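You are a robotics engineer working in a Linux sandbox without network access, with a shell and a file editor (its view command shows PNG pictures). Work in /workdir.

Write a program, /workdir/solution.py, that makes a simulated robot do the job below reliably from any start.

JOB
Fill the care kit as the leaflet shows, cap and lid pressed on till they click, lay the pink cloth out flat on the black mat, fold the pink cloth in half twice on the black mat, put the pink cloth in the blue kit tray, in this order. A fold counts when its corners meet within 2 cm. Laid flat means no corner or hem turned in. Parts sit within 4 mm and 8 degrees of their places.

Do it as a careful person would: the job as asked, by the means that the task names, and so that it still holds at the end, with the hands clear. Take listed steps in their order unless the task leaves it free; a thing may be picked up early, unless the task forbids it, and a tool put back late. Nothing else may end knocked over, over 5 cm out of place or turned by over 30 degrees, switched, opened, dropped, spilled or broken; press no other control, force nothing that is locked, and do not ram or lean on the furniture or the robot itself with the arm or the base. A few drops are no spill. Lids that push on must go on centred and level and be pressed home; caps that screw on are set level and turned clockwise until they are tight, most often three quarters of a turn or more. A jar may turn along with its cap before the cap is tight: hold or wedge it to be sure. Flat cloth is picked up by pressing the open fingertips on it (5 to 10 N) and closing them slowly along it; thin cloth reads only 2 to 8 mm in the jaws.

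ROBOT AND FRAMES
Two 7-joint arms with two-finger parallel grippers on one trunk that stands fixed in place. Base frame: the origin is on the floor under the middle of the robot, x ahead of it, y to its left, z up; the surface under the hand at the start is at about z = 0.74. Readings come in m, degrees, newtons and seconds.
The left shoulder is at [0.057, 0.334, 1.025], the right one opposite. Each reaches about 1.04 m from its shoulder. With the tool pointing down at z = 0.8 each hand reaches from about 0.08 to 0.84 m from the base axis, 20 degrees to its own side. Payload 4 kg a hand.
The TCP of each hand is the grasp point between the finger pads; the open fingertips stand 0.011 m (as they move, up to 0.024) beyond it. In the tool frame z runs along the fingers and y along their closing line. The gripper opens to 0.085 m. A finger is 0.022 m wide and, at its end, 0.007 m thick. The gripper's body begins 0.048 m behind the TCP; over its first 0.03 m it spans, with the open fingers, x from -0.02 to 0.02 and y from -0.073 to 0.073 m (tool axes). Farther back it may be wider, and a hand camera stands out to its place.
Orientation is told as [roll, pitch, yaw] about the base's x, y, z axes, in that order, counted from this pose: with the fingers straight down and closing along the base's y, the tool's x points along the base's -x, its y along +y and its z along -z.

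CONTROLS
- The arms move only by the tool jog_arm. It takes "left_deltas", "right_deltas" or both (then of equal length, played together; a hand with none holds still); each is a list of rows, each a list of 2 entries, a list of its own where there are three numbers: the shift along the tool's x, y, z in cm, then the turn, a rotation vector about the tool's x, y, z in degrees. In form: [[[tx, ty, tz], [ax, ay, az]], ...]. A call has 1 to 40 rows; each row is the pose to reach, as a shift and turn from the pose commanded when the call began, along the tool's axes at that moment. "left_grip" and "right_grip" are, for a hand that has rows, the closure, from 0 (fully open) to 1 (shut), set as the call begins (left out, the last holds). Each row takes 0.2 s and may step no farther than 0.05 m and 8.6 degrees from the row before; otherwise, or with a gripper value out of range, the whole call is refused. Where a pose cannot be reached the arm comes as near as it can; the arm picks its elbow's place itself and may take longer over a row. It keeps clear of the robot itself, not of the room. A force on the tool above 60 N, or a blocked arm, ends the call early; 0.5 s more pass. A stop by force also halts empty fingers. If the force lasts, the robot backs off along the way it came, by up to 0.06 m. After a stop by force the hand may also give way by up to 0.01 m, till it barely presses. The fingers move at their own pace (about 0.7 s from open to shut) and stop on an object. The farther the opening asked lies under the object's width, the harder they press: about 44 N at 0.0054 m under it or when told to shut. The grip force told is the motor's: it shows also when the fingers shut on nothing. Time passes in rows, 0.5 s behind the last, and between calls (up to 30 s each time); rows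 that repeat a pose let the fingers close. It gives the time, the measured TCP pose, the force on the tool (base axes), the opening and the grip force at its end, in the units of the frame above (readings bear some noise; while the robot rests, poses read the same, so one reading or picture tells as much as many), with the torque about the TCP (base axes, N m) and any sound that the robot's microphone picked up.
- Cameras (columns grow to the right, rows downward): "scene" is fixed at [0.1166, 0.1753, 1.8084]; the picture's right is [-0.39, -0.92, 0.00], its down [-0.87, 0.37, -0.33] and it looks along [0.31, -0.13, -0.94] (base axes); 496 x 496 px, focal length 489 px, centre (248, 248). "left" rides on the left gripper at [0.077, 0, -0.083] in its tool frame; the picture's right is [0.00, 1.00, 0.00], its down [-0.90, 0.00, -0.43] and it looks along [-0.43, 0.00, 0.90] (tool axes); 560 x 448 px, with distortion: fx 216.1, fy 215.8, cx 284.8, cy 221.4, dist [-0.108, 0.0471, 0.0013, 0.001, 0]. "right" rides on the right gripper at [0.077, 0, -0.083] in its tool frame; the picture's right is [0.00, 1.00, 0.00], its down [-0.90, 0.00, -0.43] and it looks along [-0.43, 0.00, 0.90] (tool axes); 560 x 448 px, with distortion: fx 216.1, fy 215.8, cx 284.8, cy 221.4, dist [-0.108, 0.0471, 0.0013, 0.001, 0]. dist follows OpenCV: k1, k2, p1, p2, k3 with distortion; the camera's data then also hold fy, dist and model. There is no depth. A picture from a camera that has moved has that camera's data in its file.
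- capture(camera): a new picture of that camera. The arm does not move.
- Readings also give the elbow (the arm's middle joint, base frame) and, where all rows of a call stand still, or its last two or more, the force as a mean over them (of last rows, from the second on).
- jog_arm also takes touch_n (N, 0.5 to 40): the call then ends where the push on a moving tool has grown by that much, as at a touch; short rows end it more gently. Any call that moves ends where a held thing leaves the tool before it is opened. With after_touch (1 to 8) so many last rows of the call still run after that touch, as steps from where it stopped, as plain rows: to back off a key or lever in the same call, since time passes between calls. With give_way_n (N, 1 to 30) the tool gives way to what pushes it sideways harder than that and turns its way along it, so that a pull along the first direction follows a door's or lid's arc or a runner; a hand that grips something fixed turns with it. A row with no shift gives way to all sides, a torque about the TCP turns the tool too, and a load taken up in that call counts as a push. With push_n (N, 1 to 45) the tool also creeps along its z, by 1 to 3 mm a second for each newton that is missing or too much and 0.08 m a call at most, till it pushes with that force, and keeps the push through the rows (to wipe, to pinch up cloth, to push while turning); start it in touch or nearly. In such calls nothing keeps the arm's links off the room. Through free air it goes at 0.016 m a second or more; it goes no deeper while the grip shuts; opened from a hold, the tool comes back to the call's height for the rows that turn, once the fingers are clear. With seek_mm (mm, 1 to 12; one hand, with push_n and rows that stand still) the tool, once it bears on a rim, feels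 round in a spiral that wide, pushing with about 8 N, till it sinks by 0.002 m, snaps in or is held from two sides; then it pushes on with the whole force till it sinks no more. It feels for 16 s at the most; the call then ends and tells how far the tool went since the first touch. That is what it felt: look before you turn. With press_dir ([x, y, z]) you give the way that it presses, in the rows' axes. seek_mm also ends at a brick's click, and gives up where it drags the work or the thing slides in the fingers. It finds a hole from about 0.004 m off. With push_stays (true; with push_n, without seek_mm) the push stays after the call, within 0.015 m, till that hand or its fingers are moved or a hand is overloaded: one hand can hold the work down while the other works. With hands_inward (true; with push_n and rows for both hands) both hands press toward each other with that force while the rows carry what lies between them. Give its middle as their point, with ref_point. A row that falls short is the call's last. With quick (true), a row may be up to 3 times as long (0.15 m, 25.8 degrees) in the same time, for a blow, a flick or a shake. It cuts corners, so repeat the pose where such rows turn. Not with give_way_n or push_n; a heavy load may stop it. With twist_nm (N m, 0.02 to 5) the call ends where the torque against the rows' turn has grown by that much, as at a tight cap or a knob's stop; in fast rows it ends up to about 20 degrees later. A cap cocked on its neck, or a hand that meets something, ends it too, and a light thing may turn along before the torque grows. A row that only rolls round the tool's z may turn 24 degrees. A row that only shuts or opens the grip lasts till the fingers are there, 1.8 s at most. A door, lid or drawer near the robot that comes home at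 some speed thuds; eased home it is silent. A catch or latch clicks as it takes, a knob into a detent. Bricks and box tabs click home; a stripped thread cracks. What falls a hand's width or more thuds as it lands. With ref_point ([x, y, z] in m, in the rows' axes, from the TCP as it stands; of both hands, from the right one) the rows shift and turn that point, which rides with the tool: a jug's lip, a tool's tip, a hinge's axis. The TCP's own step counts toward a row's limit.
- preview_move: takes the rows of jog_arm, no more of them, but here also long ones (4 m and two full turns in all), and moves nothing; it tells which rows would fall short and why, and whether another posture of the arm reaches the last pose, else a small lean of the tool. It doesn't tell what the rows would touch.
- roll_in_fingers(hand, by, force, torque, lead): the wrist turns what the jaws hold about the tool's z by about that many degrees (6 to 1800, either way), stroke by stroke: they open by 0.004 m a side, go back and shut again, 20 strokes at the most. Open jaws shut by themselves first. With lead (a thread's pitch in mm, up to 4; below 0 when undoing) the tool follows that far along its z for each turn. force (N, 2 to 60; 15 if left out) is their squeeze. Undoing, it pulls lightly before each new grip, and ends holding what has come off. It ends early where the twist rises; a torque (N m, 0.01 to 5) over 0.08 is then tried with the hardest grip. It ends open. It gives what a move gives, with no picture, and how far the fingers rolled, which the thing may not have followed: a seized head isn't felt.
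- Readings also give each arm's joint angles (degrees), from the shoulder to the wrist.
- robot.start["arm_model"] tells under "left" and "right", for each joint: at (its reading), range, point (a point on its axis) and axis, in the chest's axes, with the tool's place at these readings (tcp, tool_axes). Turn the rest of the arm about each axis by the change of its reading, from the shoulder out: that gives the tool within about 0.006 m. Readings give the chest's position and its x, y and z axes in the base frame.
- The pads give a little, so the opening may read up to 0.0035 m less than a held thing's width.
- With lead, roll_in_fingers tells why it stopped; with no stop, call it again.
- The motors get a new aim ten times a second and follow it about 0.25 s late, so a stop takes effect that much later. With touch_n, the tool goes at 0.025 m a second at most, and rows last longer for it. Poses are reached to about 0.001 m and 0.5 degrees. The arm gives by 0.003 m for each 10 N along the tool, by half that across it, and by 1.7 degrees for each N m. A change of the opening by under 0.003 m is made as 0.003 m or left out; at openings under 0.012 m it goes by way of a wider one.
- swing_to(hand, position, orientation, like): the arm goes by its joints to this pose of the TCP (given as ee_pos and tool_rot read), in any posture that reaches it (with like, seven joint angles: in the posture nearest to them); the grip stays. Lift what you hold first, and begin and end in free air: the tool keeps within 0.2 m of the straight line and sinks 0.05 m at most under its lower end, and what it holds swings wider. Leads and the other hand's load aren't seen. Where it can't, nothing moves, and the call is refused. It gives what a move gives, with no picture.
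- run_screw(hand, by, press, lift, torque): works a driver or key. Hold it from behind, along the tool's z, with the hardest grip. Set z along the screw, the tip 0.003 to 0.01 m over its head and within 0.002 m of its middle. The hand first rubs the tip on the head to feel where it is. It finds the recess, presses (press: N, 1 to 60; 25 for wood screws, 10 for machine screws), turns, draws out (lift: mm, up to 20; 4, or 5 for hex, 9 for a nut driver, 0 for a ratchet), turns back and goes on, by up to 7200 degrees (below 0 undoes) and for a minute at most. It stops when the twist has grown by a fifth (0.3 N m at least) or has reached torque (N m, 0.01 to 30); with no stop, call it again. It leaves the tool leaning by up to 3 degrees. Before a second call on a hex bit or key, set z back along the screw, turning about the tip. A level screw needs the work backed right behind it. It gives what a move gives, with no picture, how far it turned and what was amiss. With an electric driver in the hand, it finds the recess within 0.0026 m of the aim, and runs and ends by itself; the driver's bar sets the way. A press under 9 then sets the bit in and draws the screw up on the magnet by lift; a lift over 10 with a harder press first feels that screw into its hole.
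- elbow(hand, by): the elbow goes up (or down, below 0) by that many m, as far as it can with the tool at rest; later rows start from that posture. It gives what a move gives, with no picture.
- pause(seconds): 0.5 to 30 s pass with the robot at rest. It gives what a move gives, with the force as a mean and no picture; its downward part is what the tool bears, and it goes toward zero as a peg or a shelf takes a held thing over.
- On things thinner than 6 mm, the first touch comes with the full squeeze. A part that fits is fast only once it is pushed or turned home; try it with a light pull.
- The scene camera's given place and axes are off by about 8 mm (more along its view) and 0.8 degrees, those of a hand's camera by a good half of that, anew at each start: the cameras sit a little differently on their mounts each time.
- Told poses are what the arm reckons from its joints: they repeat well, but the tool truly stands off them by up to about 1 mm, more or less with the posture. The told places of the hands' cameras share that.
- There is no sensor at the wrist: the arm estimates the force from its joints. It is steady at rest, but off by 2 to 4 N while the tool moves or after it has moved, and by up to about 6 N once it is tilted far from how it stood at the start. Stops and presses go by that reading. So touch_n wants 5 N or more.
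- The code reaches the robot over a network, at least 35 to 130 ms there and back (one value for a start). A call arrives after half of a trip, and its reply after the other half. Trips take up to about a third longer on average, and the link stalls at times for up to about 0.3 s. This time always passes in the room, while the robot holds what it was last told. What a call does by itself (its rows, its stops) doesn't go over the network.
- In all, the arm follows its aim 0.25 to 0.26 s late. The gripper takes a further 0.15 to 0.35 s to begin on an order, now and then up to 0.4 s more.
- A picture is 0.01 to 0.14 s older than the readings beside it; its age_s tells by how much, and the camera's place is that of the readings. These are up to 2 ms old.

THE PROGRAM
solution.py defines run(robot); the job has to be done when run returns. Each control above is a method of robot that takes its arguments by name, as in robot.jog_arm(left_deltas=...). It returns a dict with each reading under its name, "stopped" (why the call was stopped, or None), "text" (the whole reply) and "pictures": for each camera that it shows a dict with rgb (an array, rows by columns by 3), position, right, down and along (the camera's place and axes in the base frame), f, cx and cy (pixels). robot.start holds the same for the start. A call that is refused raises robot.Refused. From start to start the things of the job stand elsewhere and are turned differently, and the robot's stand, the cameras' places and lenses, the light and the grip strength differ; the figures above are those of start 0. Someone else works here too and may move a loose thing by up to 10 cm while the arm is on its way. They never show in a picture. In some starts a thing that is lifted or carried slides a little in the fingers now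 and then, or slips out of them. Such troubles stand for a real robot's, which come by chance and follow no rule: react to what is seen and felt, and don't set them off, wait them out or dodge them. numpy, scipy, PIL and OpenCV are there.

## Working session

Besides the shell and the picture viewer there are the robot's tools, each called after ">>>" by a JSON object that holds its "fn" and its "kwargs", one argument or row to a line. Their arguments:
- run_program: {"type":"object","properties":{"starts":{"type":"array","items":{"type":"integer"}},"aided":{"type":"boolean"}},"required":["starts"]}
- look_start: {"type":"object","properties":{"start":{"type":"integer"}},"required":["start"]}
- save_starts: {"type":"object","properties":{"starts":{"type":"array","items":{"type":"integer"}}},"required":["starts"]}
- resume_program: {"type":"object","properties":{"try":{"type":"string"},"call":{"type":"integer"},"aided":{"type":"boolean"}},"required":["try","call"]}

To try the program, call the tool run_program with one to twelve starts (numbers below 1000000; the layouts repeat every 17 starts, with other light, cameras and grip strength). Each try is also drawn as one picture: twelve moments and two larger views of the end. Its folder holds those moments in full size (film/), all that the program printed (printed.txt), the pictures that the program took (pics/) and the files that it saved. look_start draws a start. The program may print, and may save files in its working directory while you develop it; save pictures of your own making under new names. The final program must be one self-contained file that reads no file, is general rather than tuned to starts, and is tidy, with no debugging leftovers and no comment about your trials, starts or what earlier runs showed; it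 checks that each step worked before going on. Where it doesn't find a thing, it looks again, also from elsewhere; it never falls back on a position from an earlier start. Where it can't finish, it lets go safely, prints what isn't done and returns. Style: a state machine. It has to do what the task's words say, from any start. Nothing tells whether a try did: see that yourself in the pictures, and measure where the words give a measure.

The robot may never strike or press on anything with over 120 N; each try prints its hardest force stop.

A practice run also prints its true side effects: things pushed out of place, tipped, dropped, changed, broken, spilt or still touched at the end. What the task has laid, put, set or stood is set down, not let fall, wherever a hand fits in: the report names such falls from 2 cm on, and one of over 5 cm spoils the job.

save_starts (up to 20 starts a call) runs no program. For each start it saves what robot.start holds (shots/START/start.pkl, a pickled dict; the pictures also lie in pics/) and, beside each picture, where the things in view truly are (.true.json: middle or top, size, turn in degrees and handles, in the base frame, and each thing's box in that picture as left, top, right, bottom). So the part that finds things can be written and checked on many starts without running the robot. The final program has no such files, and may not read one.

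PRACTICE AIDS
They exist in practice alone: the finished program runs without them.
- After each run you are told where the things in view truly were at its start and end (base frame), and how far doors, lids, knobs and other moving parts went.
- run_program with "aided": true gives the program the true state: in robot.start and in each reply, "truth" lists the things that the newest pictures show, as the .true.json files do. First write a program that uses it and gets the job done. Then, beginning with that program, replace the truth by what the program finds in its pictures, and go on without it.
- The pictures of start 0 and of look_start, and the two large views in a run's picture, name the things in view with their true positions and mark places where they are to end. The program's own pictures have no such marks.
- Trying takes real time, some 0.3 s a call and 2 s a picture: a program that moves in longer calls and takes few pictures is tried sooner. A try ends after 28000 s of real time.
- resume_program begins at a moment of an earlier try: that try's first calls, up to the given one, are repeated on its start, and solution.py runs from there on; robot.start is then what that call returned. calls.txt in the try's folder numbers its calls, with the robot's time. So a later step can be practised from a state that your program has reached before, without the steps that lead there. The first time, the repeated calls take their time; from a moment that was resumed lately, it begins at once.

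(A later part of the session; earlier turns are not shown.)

>>> {"fn": "run_program", "kwargs": {
  "starts": [0,1,2,3,4,5,6,9,12,13],
  "aided": true
}}

```text
start 0: the program crashed; ended at 17 s after 5 calls; force stops 0; side effects: none; picture: runs/030_start0/film.png
truly, at the start (base frame, m): blue mist bottle middle [0.601, -0.232, 0.784], turned 94.0 degrees; red dust blower middle [0.495, -0.209, 0.784], turned -121.0 degrees; silver polish tin middle [0.441, -0.307, 0.755], turned -40.0 degrees; brown dropper bottle middle [0.391, -0.384, 0.774], turned 151.0 degrees; green swab tube middle [0.347, -0.295, 0.773], turned 128.0 degrees; yellow port brush middle [0.363, -0.202, 0.77], turned -70.0 degrees; orange pump cap middle [0.425, -0.206, 0.754], turned 145.0 degrees; purple tin lid middle [0.556, -0.295, 0.745], turned -92.0 degrees; pink cloth middle [0.764, 0.414, 0.763], its own corners [[0.812, 0.325, 0.758], [0.776, 0.428, 0.74], [0.773, 0.481, 0.758], [0.72, 0.356, 0.741]], 22% lying open; black mat top [0.482, 0.28, 0.74], turned -90.0 degrees; kit case top [0.522, -0.06, 0.744], turned -90.0 degrees; blue kit tray middle [0.475, -0.06, 0.752], turned -90.0 degrees; pocketed middle frame middle [0.497, -0.475, 0.756], turned -90.0 degrees; care kit leaflet middle [0.767, 0.064, 0.873], turned -81.0 degrees; wide parts rest middle [0.497, -0.525, 0.746], turned -90.0 degrees
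truly, at the end (base frame, m): blue mist bottle middle [0.601, -0.232, 0.784], turned 94.0 degrees; red dust blower middle [0.495, -0.209, 0.784], turned -121.0 degrees; silver polish tin middle [0.441, -0.307, 0.755], turned -40.0 degrees; brown dropper bottle middle [0.391, -0.384, 0.774], turned 151.0 degrees; green swab tube middle [0.347, -0.295, 0.773], turned 128.0 degrees; yellow port brush middle [0.363, -0.202, 0.77], turned -70.0 degrees; orange pump cap middle [0.425, -0.206, 0.754], turned 145.0 degrees; purple tin lid middle [0.556, -0.295, 0.745], turned -92.0 degrees; pink cloth middle [0.764, 0.414, 0.763], its own corners [[0.812, 0.325, 0.758], [0.776, 0.428, 0.74], [0.773, 0.481, 0.758], [0.72, 0.356, 0.741]], 22% lying open; black mat top [0.482, 0.28, 0.74], turned -90.0 degrees; kit case top [0.522, -0.06, 0.744], turned -90.0 degrees; blue kit tray middle [0.475, -0.06, 0.752], turned -90.0 degrees; pocketed middle frame middle [0.497, -0.475, 0.756], turned -90.0 degrees; care kit leaflet middle [0.767, 0.064, 0.873], turned -81.0 degrees
Traceback (most recent call last):
  File "solution.py", line 874, in run
    _run(SPY)
    ~~~~^^^^^
  File "solution.py", line 810, in run
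    Job(robot).run()
    ~~~~~~~~~~~~~~^^
  File "solution.py", line 608, in run
    state = state()
  File "solution.py", line 846, in g
    out = f(self, *a, **k)
  File "solution.py", line 651, in calibrate
    views = [self.find_tray()]
             ~~~~~~~~~~~~~~^^
  File "solution.py", line 846, in g
    out = f(self, *a, **k)
  File "solution.py", line 640, in find_tray
    view = self.look_from('right', lookout('right', spot, 0.45, pitch=12))
  File "solution.py", line 624, in look_from
    return self.hands.look(hand)
           ~~~~~~~~~~~~~~~^^^^^^
  File "solution.py", line 178, in look
    self.reading = self.robot.capture(camera=hand)
                   ~~~~~~~~~~~~~~~~~~^^^^^^^^^^^^^
  File "solution.py", line 834, in call
    s.job.hands.reading = out; q = s.job.hands.measured(h); _pickle.dump((out['pictures'][h], q.point + q.axes @ CAMERA_ON_TOOL, s.job.hands.mounts.get(h), out.get('truth')), open(f'cap_{s.n:03d}.pkl', 'wb'))
                                   ~~~~~~~~~~~~~~~~~~~~^^^
  File "solution.py", line 163, in measured
    point = np.array(self.reading[hand + '_ee_pos'], float)
                     ~~~~~~~~~~~~^^^^^^^^^^^^^^^^^^
KeyError: 'right_ee_pos'

start 1: the program crashed; ended at 19 s after 5 calls; force stops 0; side effects: none; picture: runs/030_start1/film.png
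truly, at the start (base frame, m): blue mist bottle middle [0.64, -0.586, 0.784], turned -158.0 degrees; red dust blower middle [0.722, -0.47, 0.784], turned 14.0 degrees; silver polish tin middle [0.545, -0.452, 0.755], turned -79.0 degrees; brown dropper bottle middle [0.488, -0.604, 0.774], turned -97.0 degrees; green swab tube middle [0.77, -0.336, 0.773], turned 16.0 degrees; yellow port brush middle [0.413, -0.551, 0.77], turned 40.0 degrees; orange pump cap middle [0.761, -0.394, 0.754], turned -22.0 degrees; purple tin lid middle [0.464, -0.476, 0.745], turned 54.0 degrees; pink cloth middle [0.831, 0.167, 0.76], its own corners [[0.852, 0.05, 0.764], [0.859, 0.173, 0.743], [0.851, 0.292, 0.741], [0.747, 0.095, 0.741]], 32% lying open; black mat top [0.582, 0.08, 0.74], turned -90.0 degrees; kit case top [0.622, -0.26, 0.744], turned -90.0 degrees; black loudspeaker middle [0.555, -0.861, 0.756], turned -90.0 degrees; copper backed screen middle [0.597, -0.775, 0.754], turned -90.0 degrees; wide parts rest middle [0.597, -0.725, 0.746], turned -90.0 degrees; pocketed middle frame middle [0.597, -0.675, 0.756], turned -90.0 degrees; blue kit tray middle [0.575, -0.26, 0.752], turned -90.0 degrees
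truly, at the end (base frame, m): blue mist bottle middle [0.64, -0.586, 0.784], turned -158.0 degrees; red dust blower middle [0.722, -0.47, 0.784], turned 14.0 degrees; silver polish tin middle [0.545, -0.452, 0.755], turned -79.0 degrees; brown dropper bottle middle [0.488, -0.604, 0.774], turned -97.0 degrees; green swab tube middle [0.77, -0.336, 0.773], turned 16.0 degrees; yellow port brush middle [0.413, -0.551, 0.77], turned 40.0 degrees; orange pump cap middle [0.761, -0.394, 0.754], turned -22.0 degrees; purple tin lid middle [0.464, -0.476, 0.745], turned 54.0 degrees; pink cloth middle [0.831, 0.167, 0.76], its own corners [[0.852, 0.05, 0.764], [0.859, 0.173, 0.743], [0.851, 0.292, 0.741], [0.747, 0.095, 0.741]], 32% lying open; black mat top [0.582, 0.08, 0.74], turned -90.0 degrees; kit case top [0.622, -0.26, 0.744], turned -90.0 degrees; blue kit tray middle [0.575, -0.26, 0.752], turned -90.0 degrees
Traceback (most recent call last):
  File "solution.py", line 874, in run
    _run(SPY)
    ~~~~^^^^^
  File "solution.py", line 810, in run
    Job(robot).run()
    ~~~~~~~~~~~~~~^^
  File "solution.py", line 608, in run
    state = state()
  File "solution.py", line 846, in g
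    out = f(self, *a, **k)
  File "solution.py", line 651, in calibrate
    views = [self.find_tray()]
             ~~~~~~~~~~~~~~^^
  File "solution.py", line 846, in g
    out = f(self, *a, **k)
  File "solution.py", line 640, in find_tray
    view = self.look_from('right', lookout('right', spot, 0.45, pitch=12))
  File "solution.py", line 624, in look_from
    return self.hands.look(hand)
           ~~~~~~~~~~~~~~~^^^^^^
  File "solution.py", line 178, in look
    self.reading = self.robot.capture(camera=hand)
                   ~~~~~~~~~~~~~~~~~~^^^^^^^^^^^^^
  File "solution.py", line 834, in call
    s.job.hands.reading = out; q = s.job.hands.measured(h); _pickle.dump((out['pictures'][h], q.point + q.axes @ CAMERA_ON_TOOL, s.job.hands.mounts.get(h), out.get('truth')), open(f'cap_{s.n:03d}.pkl', 'wb'))
                                   ~~~~~~~~~~~~~~~~~~~~^^^
  File "solution.py", line 163, in measured
    point = np.array(self.reading[hand + '_ee_pos'], float)
                     ~~~~~~~~~~~~^^^^^^^^^^^^^^^^^^
KeyError: 'right_ee_pos'

start 2: the program crashed; ended at 16 s after 5 calls; force stops 0; side effects: none; picture: runs/030_start2/film.png
truly, at the start (base frame, m): blue mist bottle middle [0.28, -0.267, 0.784], turned -163.0 degrees; red dust blower middle [0.71, -0.289, 0.784], turned 144.0 degrees; silver polish tin middle [0.548, -0.338, 0.755], turned -1.0 degrees; brown dropper bottle middle [0.396, -0.37, 0.774], turned 179.0 degrees; green swab tube middle [0.798, -0.334, 0.773], turned 42.0 degrees; yellow port brush middle [0.572, -0.26, 0.77], turned -81.0 degrees; orange pump cap middle [0.325, -0.25, 0.754], turned 180.0 degrees; purple tin lid middle [0.44, -0.256, 0.745], turned -171.0 degrees; pink cloth middle [0.828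, 0.313, 0.758], its own corners [[0.852, 0.198, 0.759], [0.85, 0.307, 0.741], [0.872, 0.452, 0.741], [0.739, 0.273, 0.741]], 33% lying open; black mat top [0.482, 0.23, 0.74], turned -90.0 degrees; kit case top [0.522, -0.11, 0.744], turned -90.0 degrees; blue kit tray middle [0.475, -0.11, 0.752], turned -90.0 degrees; pocketed middle frame middle [0.497, -0.525, 0.756], turned -90.0 degrees; care kit leaflet middle [0.796, -0.019, 0.873], turned -93.0 degrees; wide parts rest middle [0.497, -0.575, 0.746], turned -90.0 degrees
truly, at the end (base frame, m): blue mist bottle middle [0.28, -0.267, 0.784], turned -163.0 degrees; red dust blower middle [0.71, -0.289, 0.784], turned 144.0 degrees; silver polish tin middle [0.548, -0.338, 0.755], turned -1.0 degrees; brown dropper bottle middle [0.396, -0.37, 0.774], turned 179.0 degrees; green swab tube middle [0.798, -0.334, 0.773], turned 42.0 degrees; yellow port brush middle [0.572, -0.26, 0.77], turned -81.0 degrees; orange pump cap middle [0.325, -0.25, 0.754], turned 180.0 degrees; purple tin lid middle [0.44, -0.256, 0.745], turned -171.0 degrees; pink cloth middle [0.828, 0.313, 0.758], its own corners [[0.852, 0.198, 0.759], [0.85, 0.307, 0.741], [0.872, 0.452, 0.741], [0.739, 0.273, 0.741]], 33% lying open; black mat top [0.482, 0.23, 0.74], turned -90.0 degrees; kit case top [0.522, -0.11, 0.744], turned -90.0 degrees; blue kit tray middle [0.475, -0.11, 0.752], turned -90.0 degrees
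Traceback (most recent call last):
  File "solution.py", line 874, in run
    _run(SPY)
    ~~~~^^^^^
  File "solution.py", line 810, in run
    Job(robot).run()
    ~~~~~~~~~~~~~~^^
  File "solution.py", line 608, in run
    state = state()
  File "solution.py", line 846, in g
    out = f(self, *a, **k)
  File "solution.py", line 651, in calibrate
    views = [self.find_tray()]
             ~~~~~~~~~~~~~~^^
  File "solution.py", line 846, in g
    out = f(self, *a, **k)
  File "solution.py", line 640, in find_tray
    view = self.look_from('right', lookout('right', spot, 0.45, pitch=12))
  File "solution.py", line 624, in look_from
    return self.hands.look(hand)
           ~~~~~~~~~~~~~~~^^^^^^
  File "solution.py", line 178, in look
    self.reading = self.robot.capture(camera=hand)
                   ~~~~~~~~~~~~~~~~~~^^^^^^^^^^^^^
  File "solution.py", line 834, in call
    s.job.hands.reading = out; q = s.job.hands.measured(h); _pickle.dump((out['pictures'][h], q.point + q.axes @ CAMERA_ON_TOOL, s.job.hands.mounts.get(h), out.get('truth')), open(f'cap_{s.n:03d}.pkl', 'wb'))
                                   ~~~~~~~~~~~~~~~~~~~~^^^
  File "solution.py", line 163, in measured
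    point = np.array(self.reading[hand + '_ee_pos'], float)
                     ~~~~~~~~~~~~^^^^^^^^^^^^^^^^^^
KeyError: 'right_ee_pos'

start 3: the program crashed; ended at 17 s after 5 calls; force stops 0; side effects: none; picture: runs/030_start3/film.png
truly, at the start (base frame, m): blue mist bottle middle [0.835, -0.209, 0.784], turned 68.0 degrees; red dust blower middle [0.511, -0.242, 0.784], turned 96.0 degrees; silver polish tin middle [0.466, -0.376, 0.755], turned 104.0 degrees; brown dropper bottle middle [0.673, -0.3, 0.774], turned -28.0 degrees; green swab tube middle [0.73, -0.399, 0.773], turned 77.0 degrees; yellow port brush middle [0.748, -0.28, 0.77], turned -160.0 degrees; orange pump cap middle [0.724, -0.223, 0.754], turned -98.0 degrees; purple tin lid middle [0.425, -0.245, 0.745], turned 171.0 degrees; pink cloth middle [0.874, 0.356, 0.759], its own corners [[0.921, 0.249, 0.772], [0.9, 0.357, 0.741], [0.894, 0.495, 0.741], [0.794, 0.322, 0.741]], 32% lying open; black mat top [0.582, 0.28, 0.74], turned -90.0 degrees; kit case top [0.622, -0.06, 0.744], turned -90.0 degrees; blue kit tray middle [0.575, -0.06, 0.752], turned -90.0 degrees; pocketed middle frame middle [0.597, -0.475, 0.756], turned -90.0 degrees; wide parts rest middle [0.597, -0.525, 0.746], turned -90.0 degrees
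truly, at the end (base frame, m): blue mist bottle middle [0.835, -0.209, 0.784], turned 68.0 degrees; red dust blower middle [0.511, -0.242, 0.784], turned 96.0 degrees; silver polish tin middle [0.466, -0.376, 0.755], turned 104.0 degrees; brown dropper bottle middle [0.673, -0.3, 0.774], turned -28.0 degrees; green swab tube middle [0.73, -0.399, 0.773], turned 77.0 degrees; yellow port brush middle [0.748, -0.28, 0.77], turned -160.0 degrees; orange pump cap middle [0.724, -0.223, 0.754], turned -98.0 degrees; purple tin lid middle [0.425, -0.245, 0.745], turned 171.0 degrees; pink cloth middle [0.874, 0.356, 0.759], its own corners [[0.921, 0.249, 0.772], [0.9, 0.357, 0.741], [0.894, 0.495, 0.741], [0.794, 0.322, 0.741]], 32% lying open; black mat top [0.582, 0.28, 0.74], turned -90.0 degrees; kit case top [0.622, -0.06, 0.744], turned -90.0 degrees; blue kit tray middle [0.575, -0.06, 0.752], turned -90.0 degrees
Traceback (most recent call last):
  File "solution.py", line 874, in run
    _run(SPY)
    ~~~~^^^^^
  File "solution.py", line 810, in run
    Job(robot).run()
    ~~~~~~~~~~~~~~^^
  File "solution.py", line 608, in run
    state = state()
  File "solution.py", line 846, in g
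    out = f(self, *a, **k)
  File "solution.py", line 651, in calibrate
    views = [self.find_tray()]
             ~~~~~~~~~~~~~~^^
  File "solution.py", line 846, in g
    out = f(self, *a, **k)
  File "solution.py", line 640, in find_tray
    view = self.look_from('right', lookout('right', spot, 0.45, pitch=12))
  File "solution.py", line 624, in look_from
    return self.hands.look(hand)
           ~~~~~~~~~~~~~~~^^^^^^
  File "solution.py", line 178, in look
    self.reading = self.robot.capture(camera=hand)
                   ~~~~~~~~~~~~~~~~~~^^^^^^^^^^^^^
  File "solution.py", line 834, in call
    s.job.hands.reading = out; q = s.job.hands.measured(h); _pickle.dump((out['pictures'][h], q.point + q.axes @ CAMERA_ON_TOOL, s.job.hands.mounts.get(h), out.get('truth')), open(f'cap_{s.n:03d}.pkl', 'wb'))
                                   ~~~~~~~~~~~~~~~~~~~~^^^
  File "solution.py", line 163, in measured
    point = np.array(self.reading[hand + '_ee_pos'], float)
                     ~~~~~~~~~~~~^^^^^^^^^^^^^^^^^^
KeyError: 'right_ee_pos'

start 4: the program crashed; ended at 16 s after 5 calls; force stops 0; side effects: none; picture: runs/030_start4/film.png
truly, at the start (base frame, m): blue mist bottle middle [0.667, -0.325, 0.784], turned 26.0 degrees; red dust blower middle [0.36, -0.464, 0.784], turned -122.0 degrees; silver polish tin middle [0.509, -0.419, 0.755], turned -106.0 degrees; brown dropper bottle middle [0.722, -0.363, 0.774], turned 138.0 degrees; green swab tube middle [0.343, -0.313, 0.773], turned 98.0 degrees; yellow port brush middle [0.407, -0.317, 0.77], turned -125.0 degrees; orange pump cap middle [0.391, -0.373, 0.754], turned 13.0 degrees; purple tin lid middle [0.433, -0.427, 0.745], turned 180.0 degrees; pink cloth middle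 [0.724, 0.288, 0.76], its own corners [[0.809, 0.225, 0.753], [0.75, 0.307, 0.741], [0.715, 0.411, 0.741], [0.663, 0.206, 0.741]], 31% lying open; black mat top [0.432, 0.18, 0.74], turned -90.0 degrees; kit case top [0.472, -0.16, 0.744], turned -90.0 degrees; blue kit tray middle [0.425, -0.16, 0.752], turned -90.0 degrees; care kit leaflet middle [0.756, -0.023, 0.873], turned -92.0 degrees; pocketed middle frame middle [0.447, -0.575, 0.756], turned -90.0 degrees
truly, at the end (base frame, m): blue mist bottle middle [0.667, -0.325, 0.784], turned 26.0 degrees; red dust blower middle [0.36, -0.464, 0.784], turned -122.0 degrees; silver polish tin middle [0.509, -0.419, 0.755], turned -106.0 degrees; brown dropper bottle middle [0.722, -0.363, 0.774], turned 138.0 degrees; green swab tube middle [0.343, -0.313, 0.773], turned 98.0 degrees; yellow port brush middle [0.407, -0.317, 0.77], turned -125.0 degrees; orange pump cap middle [0.391, -0.373, 0.754], turned 13.0 degrees; purple tin lid middle [0.433, -0.427, 0.745], turned 180.0 degrees; pink cloth middle [0.724, 0.288, 0.76], its own corners [[0.809, 0.225, 0.753], [0.75, 0.307, 0.741], [0.715, 0.411, 0.741], [0.663, 0.206, 0.741]], 31% lying open; black mat top [0.432, 0.18, 0.74], turned -90.0 degrees; kit case top [0.472, -0.16, 0.744], turned -90.0 degrees; blue kit tray middle [0.425, -0.16, 0.752], turned -90.0 degrees; care kit leaflet middle [0.756, -0.023, 0.873], turned -92.0 degrees
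Traceback (most recent call last):
  File "solution.py", line 874, in run
    _run(SPY)
    ~~~~^^^^^
  File "solution.py", line 810, in run
    Job(robot).run()
    ~~~~~~~~~~~~~~^^
  File "solution.py", line 608, in run
    state = state()
  File "solution.py", line 846, in g
    out = f(self, *a, **k)
  File "solution.py", line 651, in calibrate
    views = [self.find_tray()]
             ~~~~~~~~~~~~~~^^
  File "solution.py", line 846, in g
    out = f(self, *a, **k)
  File "solution.py", line 640, in find_tray
    view = self.look_from('right', lookout('right', spot, 0.45, pitch=12))
  File "solution.py", line 624, in look_from
    return self.hands.look(hand)
           ~~~~~~~~~~~~~~~^^^^^^
  File "solution.py", line 178, in look
    self.reading = self.robot.capture(camera=hand)
                   ~~~~~~~~~~~~~~~~~~^^^^^^^^^^^^^
  File "solution.py", line 834, in call
    s.job.hands.reading = out; q = s.job.hands.measured(h); _pickle.dump((out['pictures'][h], q.point + q.axes @ CAMERA_ON_TOOL, s.job.hands.mounts.get(h), out.get('truth')), open(f'cap_{s.n:03d}.pkl', 'wb'))
                                   ~~~~~~~~~~~~~~~~~~~~^^^
  File "solution.py", line 163, in measured
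    point = np.array(self.reading[hand + '_ee_pos'], float)
                     ~~~~~~~~~~~~^^^^^^^^^^^^^^^^^^
KeyError: 'right_ee_pos'

start 5: the program crashed; ended at 17 s after 5 calls; force stops 0; side effects: none; picture: runs/030_start5/film.png
truly, at the start (base frame, m): blue mist bottle middle [0.727, -0.454, 0.784], turned -19.0 degrees; red dust blower middle [0.468, -0.354, 0.784], turned -44.0 degrees; silver polish tin middle [0.542, -0.328, 0.755], turned -11.0 degrees; brown dropper bottle middle [0.399, -0.375, 0.774], turned -124.0 degrees; green swab tube middle [0.391, -0.247, 0.773], turned 63.0 degrees; yellow port brush middle [0.618, -0.354, 0.77], turned 141.0 degrees; orange pump cap middle [0.694, -0.357, 0.754], turned 152.0 degrees; purple tin lid middle [0.505, -0.423, 0.745], turned -92.0 degrees; pink cloth middle [0.906, 0.298, 0.762], its own corners [[0.977, 0.191, 0.763], [0.917, 0.277, 0.741], [0.922, 0.397, 0.746], [0.844, 0.214, 0.741]], 29% lying open; black mat top [0.582, 0.18, 0.74], turned -90.0 degrees; kit case top [0.622, -0.16, 0.744], turned -90.0 degrees; blue kit tray middle [0.575, -0.16, 0.752], turned -90.0 degrees; care kit leaflet middle [0.902, -0.095, 0.873], turned -93.0 degrees
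truly, at the end (base frame, m): blue mist bottle middle [0.727, -0.454, 0.784], turned -19.0 degrees; red dust blower middle [0.468, -0.354, 0.784], turned -44.0 degrees; silver polish tin middle [0.542, -0.328, 0.755], turned -11.0 degrees; brown dropper bottle middle [0.399, -0.375, 0.774], turned -124.0 degrees; green swab tube middle [0.391, -0.247, 0.773], turned 63.0 degrees; yellow port brush middle [0.618, -0.354, 0.77], turned 141.0 degrees; orange pump cap middle [0.694, -0.357, 0.754], turned 152.0 degrees; purple tin lid middle [0.505, -0.423, 0.745], turned -92.0 degrees; pink cloth middle [0.906, 0.298, 0.762], its own corners [[0.977, 0.191, 0.763], [0.917, 0.277, 0.741], [0.922, 0.397, 0.746], [0.844, 0.214, 0.741]], 29% lying open; black mat top [0.582, 0.18, 0.74], turned -90.0 degrees; kit case top [0.622, -0.16, 0.744], turned -90.0 degrees; blue kit tray middle [0.575, -0.16, 0.752], turned -90.0 degrees
Traceback (most recent call last):
  File "solution.py", line 874, in run
    _run(SPY)
    ~~~~^^^^^
  File "solution.py", line 810, in run
    Job(robot).run()
    ~~~~~~~~~~~~~~^^
  File "solution.py", line 608, in run
    state = state()
  File "solution.py", line 846, in g
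    out = f(self, *a, **k)
  File "solution.py", line 651, in calibrate
    views = [self.find_tray()]
             ~~~~~~~~~~~~~~^^
  File "solution.py", line 846, in g
    out = f(self, *a, **k)
  File "solution.py", line 640, in find_tray
    view = self.look_from('right', lookout('right', spot, 0.45, pitch=12))
  File "solution.py", line 624, in look_from
    return self.hands.look(hand)
           ~~~~~~~~~~~~~~~^^^^^^
  File "solution.py", line 178, in look
    self.reading = self.robot.capture(camera=hand)
                   ~~~~~~~~~~~~~~~~~~^^^^^^^^^^^^^
  File "solution.py", line 834, in call
    s.job.hands.reading = out; q = s.job.hands.measured(h); _pickle.dump((out['pictures'][h], q.point + q.axes @ CAMERA_ON_TOOL, s.job.hands.mounts.get(h), out.get('truth')), open(f'cap_{s.n:03d}.pkl', 'wb'))
                                   ~~~~~~~~~~~~~~~~~~~~^^^
  File "solution.py", line 163, in measured
    point = np.array(self.reading[hand + '_ee_pos'], float)
                     ~~~~~~~~~~~~^^^^^^^^^^^^^^^^^^
KeyError: 'right_ee_pos'

start 6: the program crashed; ended at 22 s after 5 calls; force stops 0; side effects: none; picture: runs/030_start6/film.png
truly, at the start (base frame, m): blue mist bottle middle [0.586, -0.287, 0.784], turned 28.0 degrees; red dust blower middle [0.652, -0.44, 0.784], turned -96.0 degrees; silver polish tin middle [0.735, -0.428, 0.755], turned 74.0 degrees; brown dropper bottle middle [0.643, -0.256, 0.774], turned -45.0 degrees; green swab tube middle [0.421, -0.387, 0.773], turned 37.0 degrees; yellow port brush middle [0.515, -0.356, 0.77], turned 163.0 degrees; orange pump cap middle [0.465, -0.431, 0.754], turned -83.0 degrees; purple tin lid middle [0.457, -0.255, 0.745], turned 7.0 degrees; pink cloth middle [0.96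, 0.333, 0.761], its own corners [[1.028, 0.234, 0.753], [0.98, 0.332, 0.74], [0.984, 0.478, 0.742], [0.868, 0.281, 0.741]], 32% lying open; black mat top [0.582, 0.23, 0.74], turned -90.0 degrees; kit case top [0.622, -0.11, 0.744], turned -90.0 degrees; pocketed middle frame middle [0.597, -0.525, 0.756], turned -90.0 degrees; blue kit tray middle [0.575, -0.11, 0.752], turned -90.0 degrees; wide parts rest middle [0.597, -0.575, 0.746], turned -90.0 degrees; copper backed screen middle [0.597, -0.625, 0.754], turned -90.0 degrees; care kit leaflet middle [0.884, -0.18, 0.873], turned -93.0 degrees
truly, at the end (base frame, m): blue mist bottle middle [0.586, -0.287, 0.784], turned 28.0 degrees; red dust blower middle [0.652, -0.44, 0.784], turned -96.0 degrees; silver polish tin middle [0.735, -0.428, 0.755], turned 74.0 degrees; brown dropper bottle middle [0.643, -0.256, 0.774], turned -45.0 degrees; green swab tube middle [0.421, -0.387, 0.773], turned 37.0 degrees; yellow port brush middle [0.515, -0.356, 0.77], turned 163.0 degrees; orange pump cap middle [0.465, -0.431, 0.754], turned -83.0 degrees; purple tin lid middle [0.457, -0.255, 0.745], turned 7.0 degrees; pink cloth middle [0.96, 0.333, 0.761], its own corners [[1.028, 0.234, 0.753], [0.98, 0.332, 0.74], [0.984, 0.478, 0.742], [0.868, 0.281, 0.741]], 32% lying open; black mat top [0.582, 0.23, 0.74], turned -90.0 degrees; kit case top [0.622, -0.11, 0.744], turned -90.0 degrees; blue kit tray middle [0.575, -0.11, 0.752], turned -90.0 degrees
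Traceback (most recent call last):
  File "solution.py", line 874, in run
    _run(SPY)
    ~~~~^^^^^
  File "solution.py", line 810, in run
    Job(robot).run()
    ~~~~~~~~~~~~~~^^
  File "solution.py", line 608, in run
    state = state()
  File "solution.py", line 846, in g
    out = f(self, *a, **k)
  File "solution.py", line 651, in calibrate
    views = [self.find_tray()]
             ~~~~~~~~~~~~~~^^
  File "solution.py", line 846, in g
    out = f(self, *a, **k)
  File "solution.py", line 640, in find_tray
    view = self.look_from('right', lookout('right', spot, 0.45, pitch=12))
  File "solution.py", line 624, in look_from
    return self.hands.look(hand)
           ~~~~~~~~~~~~~~~^^^^^^
  File "solution.py", line 178, in look
    self.reading = self.robot.capture(camera=hand)
                   ~~~~~~~~~~~~~~~~~~^^^^^^^^^^^^^
  File "solution.py", line 834, in call
    s.job.hands.reading = out; q = s.job.hands.measured(h); _pickle.dump((out['pictures'][h], q.point + q.axes @ CAMERA_ON_TOOL, s.job.hands.mounts.get(h), out.get('truth')), open(f'cap_{s.n:03d}.pkl', 'wb'))
                                   ~~~~~~~~~~~~~~~~~~~~^^^
  File "solution.py", line 163, in measured
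    point = np.array(self.reading[hand + '_ee_pos'], float)
                     ~~~~~~~~~~~~^^^^^^^^^^^^^^^^^^
KeyError: 'right_ee_pos'

start 9: the program crashed; ended at 16 s after 5 calls; force stops 0; side effects: none; picture: runs/030_start9/film.png
truly, at the start (base frame, m): blue mist bottle middle [0.585, -0.327, 0.784], turned 130.0 degrees; red dust blower middle [0.419, -0.335, 0.784], turned -43.0 degrees; silver polish tin middle [0.44, -0.427, 0.755], turned 16.0 degrees; brown dropper bottle middle [0.717, -0.26, 0.774], turned 108.0 degrees; green swab tube middle [0.771, -0.406, 0.773], turned -158.0 degrees; yellow port brush middle [0.55, -0.416, 0.77], turned 82.0 degrees; orange pump cap middle [0.81, -0.336, 0.754], turned 162.0 degrees; purple tin lid middle [0.52, -0.267, 0.745], turned -160.0 degrees; pink cloth middle [0.948, 0.308, 0.758], its own corners [[0.966, 0.176, 0.742], [0.976, 0.306, 0.741], [0.993, 0.433, 0.741], [0.859, 0.274, 0.741]], 34% lying open; black mat top [0.582, 0.23, 0.74], turned -90.0 degrees; kit case top [0.622, -0.11, 0.744], turned -90.0 degrees; blue kit tray middle [0.575, -0.11, 0.752], turned -90.0 degrees; pocketed middle frame middle [0.597, -0.525, 0.756], turned -90.0 degrees; wide parts rest middle [0.597, -0.575, 0.746], turned -90.0 degrees
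truly, at the end (base frame, m): blue mist bottle middle [0.585, -0.327, 0.784], turned 130.0 degrees; red dust blower middle [0.419, -0.335, 0.784], turned -43.0 degrees; silver polish tin middle [0.44, -0.427, 0.755], turned 16.0 degrees; brown dropper bottle middle [0.717, -0.26, 0.774], turned 108.0 degrees; green swab tube middle [0.771, -0.406, 0.773], turned -158.0 degrees; yellow port brush middle [0.55, -0.416, 0.77], turned 82.0 degrees; orange pump cap middle [0.81, -0.336, 0.754], turned 162.0 degrees; purple tin lid middle [0.52, -0.267, 0.745], turned -160.0 degrees; pink cloth middle [0.948, 0.308, 0.758], its own corners [[0.966, 0.176, 0.742], [0.976, 0.306, 0.741], [0.993, 0.433, 0.741], [0.859, 0.274, 0.741]], 34% lying open; black mat top [0.582, 0.23, 0.74], turned -90.0 degrees; kit case top [0.622, -0.11, 0.744], turned -90.0 degrees; blue kit tray middle [0.575, -0.11, 0.752], turned -90.0 degrees
Traceback (most recent call last):
  File "solution.py", line 874, in run
    _run(SPY)
    ~~~~^^^^^
  File "solution.py", line 810, in run
    Job(robot).run()
    ~~~~~~~~~~~~~~^^
  File "solution.py", line 608, in run
    state = state()
  File "solution.py", line 846, in g
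    out = f(self, *a, **k)
  File "solution.py", line 651, in calibrate
    views = [self.find_tray()]
             ~~~~~~~~~~~~~~^^
  File "solution.py", line 846, in g
    out = f(self, *a, **k)
  File "solution.py", line 640, in find_tray
    view = self.look_from('right', lookout('right', spot, 0.45, pitch=12))
  File "solution.py", line 624, in look_from
    return self.hands.look(hand)
           ~~~~~~~~~~~~~~~^^^^^^
  File "solution.py", line 178, in look
    self.reading = self.robot.capture(camera=hand)
                   ~~~~~~~~~~~~~~~~~~^^^^^^^^^^^^^
  File "solution.py", line 834, in call
    s.job.hands.reading = out; q = s.job.hands.measured(h); _pickle.dump((out['pictures'][h], q.point + q.axes @ CAMERA_ON_TOOL, s.job.hands.mounts.get(h), out.get('truth')), open(f'cap_{s.n:03d}.pkl', 'wb'))
                                   ~~~~~~~~~~~~~~~~~~~~^^^
  File "solution.py", line 163, in measured
    point = np.array(self.reading[hand + '_ee_pos'], float)
                     ~~~~~~~~~~~~^^^^^^^^^^^^^^^^^^
KeyError: 'right_ee_pos'

start 12: the program crashed; ended at 16 s after 5 calls; force stops 0; side effects: none; picture: runs/030_start12/film.png
truly, at the start (base frame, m): blue mist bottle middle [0.566, -0.272, 0.784], turned -126.0 degrees; red dust blower middle [0.46, -0.328, 0.784], turned 35.0 degrees; silver polish tin middle [0.444, -0.408, 0.755], turned 92.0 degrees; brown dropper bottle middle [0.299, -0.151, 0.774], turned -7.0 degrees; green swab tube middle [0.317, -0.41, 0.773], turned -74.0 degrees; yellow port brush middle [0.734, -0.315, 0.77], turned -111.0 degrees; orange pump cap middle [0.662, -0.205, 0.754], turned -152.0 degrees; purple tin lid middle [0.599, -0.349, 0.745], turned -19.0 degrees; pink cloth middle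 [0.851, 0.3, 0.76], its own corners [[0.894, 0.207, 0.777], [0.865, 0.294, 0.741], [0.86, 0.417, 0.741], [0.784, 0.211, 0.741]], 31% lying open; black mat top [0.482, 0.23, 0.74], turned -90.0 degrees; kit case top [0.522, -0.11, 0.744], turned -90.0 degrees; blue kit tray middle [0.475, -0.11, 0.752], turned -90.0 degrees; care kit leaflet middle [0.809, -0.058, 0.873], turned -93.0 degrees; pocketed middle frame middle [0.497, -0.525, 0.756], turned -90.0 degrees
truly, at the end (base frame, m): blue mist bottle middle [0.566, -0.272, 0.784], turned -126.0 degrees; red dust blower middle [0.46, -0.328, 0.784], turned 35.0 degrees; silver polish tin middle [0.444, -0.408, 0.755], turned 92.0 degrees; brown dropper bottle middle [0.299, -0.151, 0.774], turned -7.0 degrees; green swab tube middle [0.317, -0.41, 0.773], turned -74.0 degrees; yellow port brush middle [0.734, -0.315, 0.77], turned -111.0 degrees; orange pump cap middle [0.662, -0.205, 0.754], turned -152.0 degrees; purple tin lid middle [0.599, -0.349, 0.745], turned -19.0 degrees; pink cloth middle [0.851, 0.3, 0.76], its own corners [[0.894, 0.207, 0.777], [0.865, 0.294, 0.741], [0.86, 0.417, 0.741], [0.784, 0.211, 0.741]], 31% lying open; black mat top [0.482, 0.23, 0.74], turned -90.0 degrees; kit case top [0.522, -0.11, 0.744], turned -90.0 degrees; blue kit tray middle [0.475, -0.11, 0.752], turned -90.0 degrees
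Traceback (most recent call last):
  File "solution.py", line 874, in run
    _run(SPY)
    ~~~~^^^^^
  File "solution.py", line 810, in run
    Job(robot).run()
    ~~~~~~~~~~~~~~^^
  File "solution.py", line 608, in run
    state = state()
  File "solution.py", line 846, in g
    out = f(self, *a, **k)
  File "solution.py", line 651, in calibrate
    views = [self.find_tray()]
             ~~~~~~~~~~~~~~^^
  File "solution.py", line 846, in g
    out = f(self, *a, **k)
  File "solution.py", line 640, in find_tray
    view = self.look_from('right', lookout('right', spot, 0.45, pitch=12))
  File "solution.py", line 624, in look_from
    return self.hands.look(hand)
           ~~~~~~~~~~~~~~~^^^^^^
  File "solution.py", line 178, in look
    self.reading = self.robot.capture(camera=hand)
                   ~~~~~~~~~~~~~~~~~~^^^^^^^^^^^^^
  File "solution.py", line 834, in call
    s.job.hands.reading = out; q = s.job.hands.measured(h); _pickle.dump((out['pictures'][h], q.point + q.axes @ CAMERA_ON_TOOL, s.job.hands.mounts.get(h), out.get('truth')), open(f'cap_{s.n:03d}.pkl', 'wb'))
                                   ~~~~~~~~~~~~~~~~~~~~^^^
  File "solution.py", line 163, in measured
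    point = np.array(self.reading[hand + '_ee_pos'], float)
                     ~~~~~~~~~~~~^^^^^^^^^^^^^^^^^^
KeyError: 'right_ee_pos'

start 13: the program crashed; ended at 16 s after 5 calls; force stops 0; side effects: none; picture: runs/030_start13/film.png
truly, at the start (base frame, m): blue mist bottle middle [0.414, -0.303, 0.784], turned -168.0 degrees; red dust blower middle [0.722, -0.327, 0.784], turned 10.0 degrees; silver polish tin middle [0.465, -0.237, 0.755], turned -38.0 degrees; brown dropper bottle middle [0.58, -0.281, 0.774], turned -66.0 degrees; green swab tube middle [0.382, -0.113, 0.773], turned -156.0 degrees; yellow port brush middle [0.647, -0.263, 0.77], turned -47.0 degrees; orange pump cap middle [0.575, -0.377, 0.754], turned -152.0 degrees; purple tin lid middle [0.489, -0.345, 0.745], turned 131.0 degrees; pink cloth middle [0.9, 0.337, 0.762], its own corners [[0.965, 0.258, 0.758], [0.909, 0.336, 0.74], [0.902, 0.441, 0.758], [0.836, 0.232, 0.741]], 30% lying open; black mat top [0.582, 0.28, 0.74], turned -90.0 degrees; kit case top [0.622, -0.06, 0.744], turned -90.0 degrees; blue kit tray middle [0.575, -0.06, 0.752], turned -90.0 degrees; pocketed middle frame middle [0.597, -0.475, 0.756], turned -90.0 degrees; wide parts rest middle [0.597, -0.525, 0.746], turned -90.0 degrees; copper backed screen middle [0.597, -0.575, 0.754], turned -90.0 degrees
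truly, at the end (base frame, m): blue mist bottle middle [0.414, -0.303, 0.784], turned -168.0 degrees; red dust blower middle [0.722, -0.327, 0.784], turned 10.0 degrees; silver polish tin middle [0.465, -0.237, 0.755], turned -38.0 degrees; brown dropper bottle middle [0.58, -0.281, 0.774], turned -66.0 degrees; green swab tube middle [0.382, -0.113, 0.773], turned -156.0 degrees; yellow port brush middle [0.647, -0.263, 0.77], turned -47.0 degrees; orange pump cap middle [0.575, -0.377, 0.754], turned -152.0 degrees; purple tin lid middle [0.489, -0.345, 0.745], turned 131.0 degrees; pink cloth middle [0.9, 0.337, 0.762], its own corners [[0.965, 0.258, 0.758], [0.909, 0.336, 0.74], [0.902, 0.441, 0.758], [0.836, 0.232, 0.741]], 30% lying open; black mat top [0.582, 0.28, 0.74], turned -90.0 degrees; kit case top [0.622, -0.06, 0.744], turned -90.0 degrees; blue kit tray middle [0.575, -0.06, 0.752], turned -90.0 degrees
Traceback (most recent call last):
  File "solution.py", line 874, in run
    _run(SPY)
    ~~~~^^^^^
  File "solution.py", line 810, in run
    Job(robot).run()
    ~~~~~~~~~~~~~~^^
  File "solution.py", line 608, in run
    state = state()
  File "solution.py", line 846, in g
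    out = f(self, *a, **k)
  File "solution.py", line 651, in calibrate
    views = [self.find_tray()]
             ~~~~~~~~~~~~~~^^
  File "solution.py", line 846, in g
    out = f(self, *a, **k)
  File "solution.py", line 640, in find_tray
    view = self.look_from('right', lookout('right', spot, 0.45, pitch=12))
  File "solution.py", line 624, in look_from
    return self.hands.look(hand)
           ~~~~~~~~~~~~~~~^^^^^^
  File "solution.py", line 178, in look
    self.reading = self.robot.capture(camera=hand)
                   ~~~~~~~~~~~~~~~~~~^^^^^^^^^^^^^
  File "solution.py", line 834, in call
    s.job.hands.reading = out; q = s.job.hands.measured(h); _pickle.dump((out['pictures'][h], q.point + q.axes @ CAMERA_ON_TOOL, s.job.hands.mounts.get(h), out.get('truth')), open(f'cap_{s.n:03d}.pkl', 'wb'))
                                   ~~~~~~~~~~~~~~~~~~~~^^^
  File "solution.py", line 163, in measured
    point = np.array(self.reading[hand + '_ee_pos'], float)
                     ~~~~~~~~~~~~^^^^^^^^^^^^^^^^^^
KeyError: 'right_ee_pos'
```

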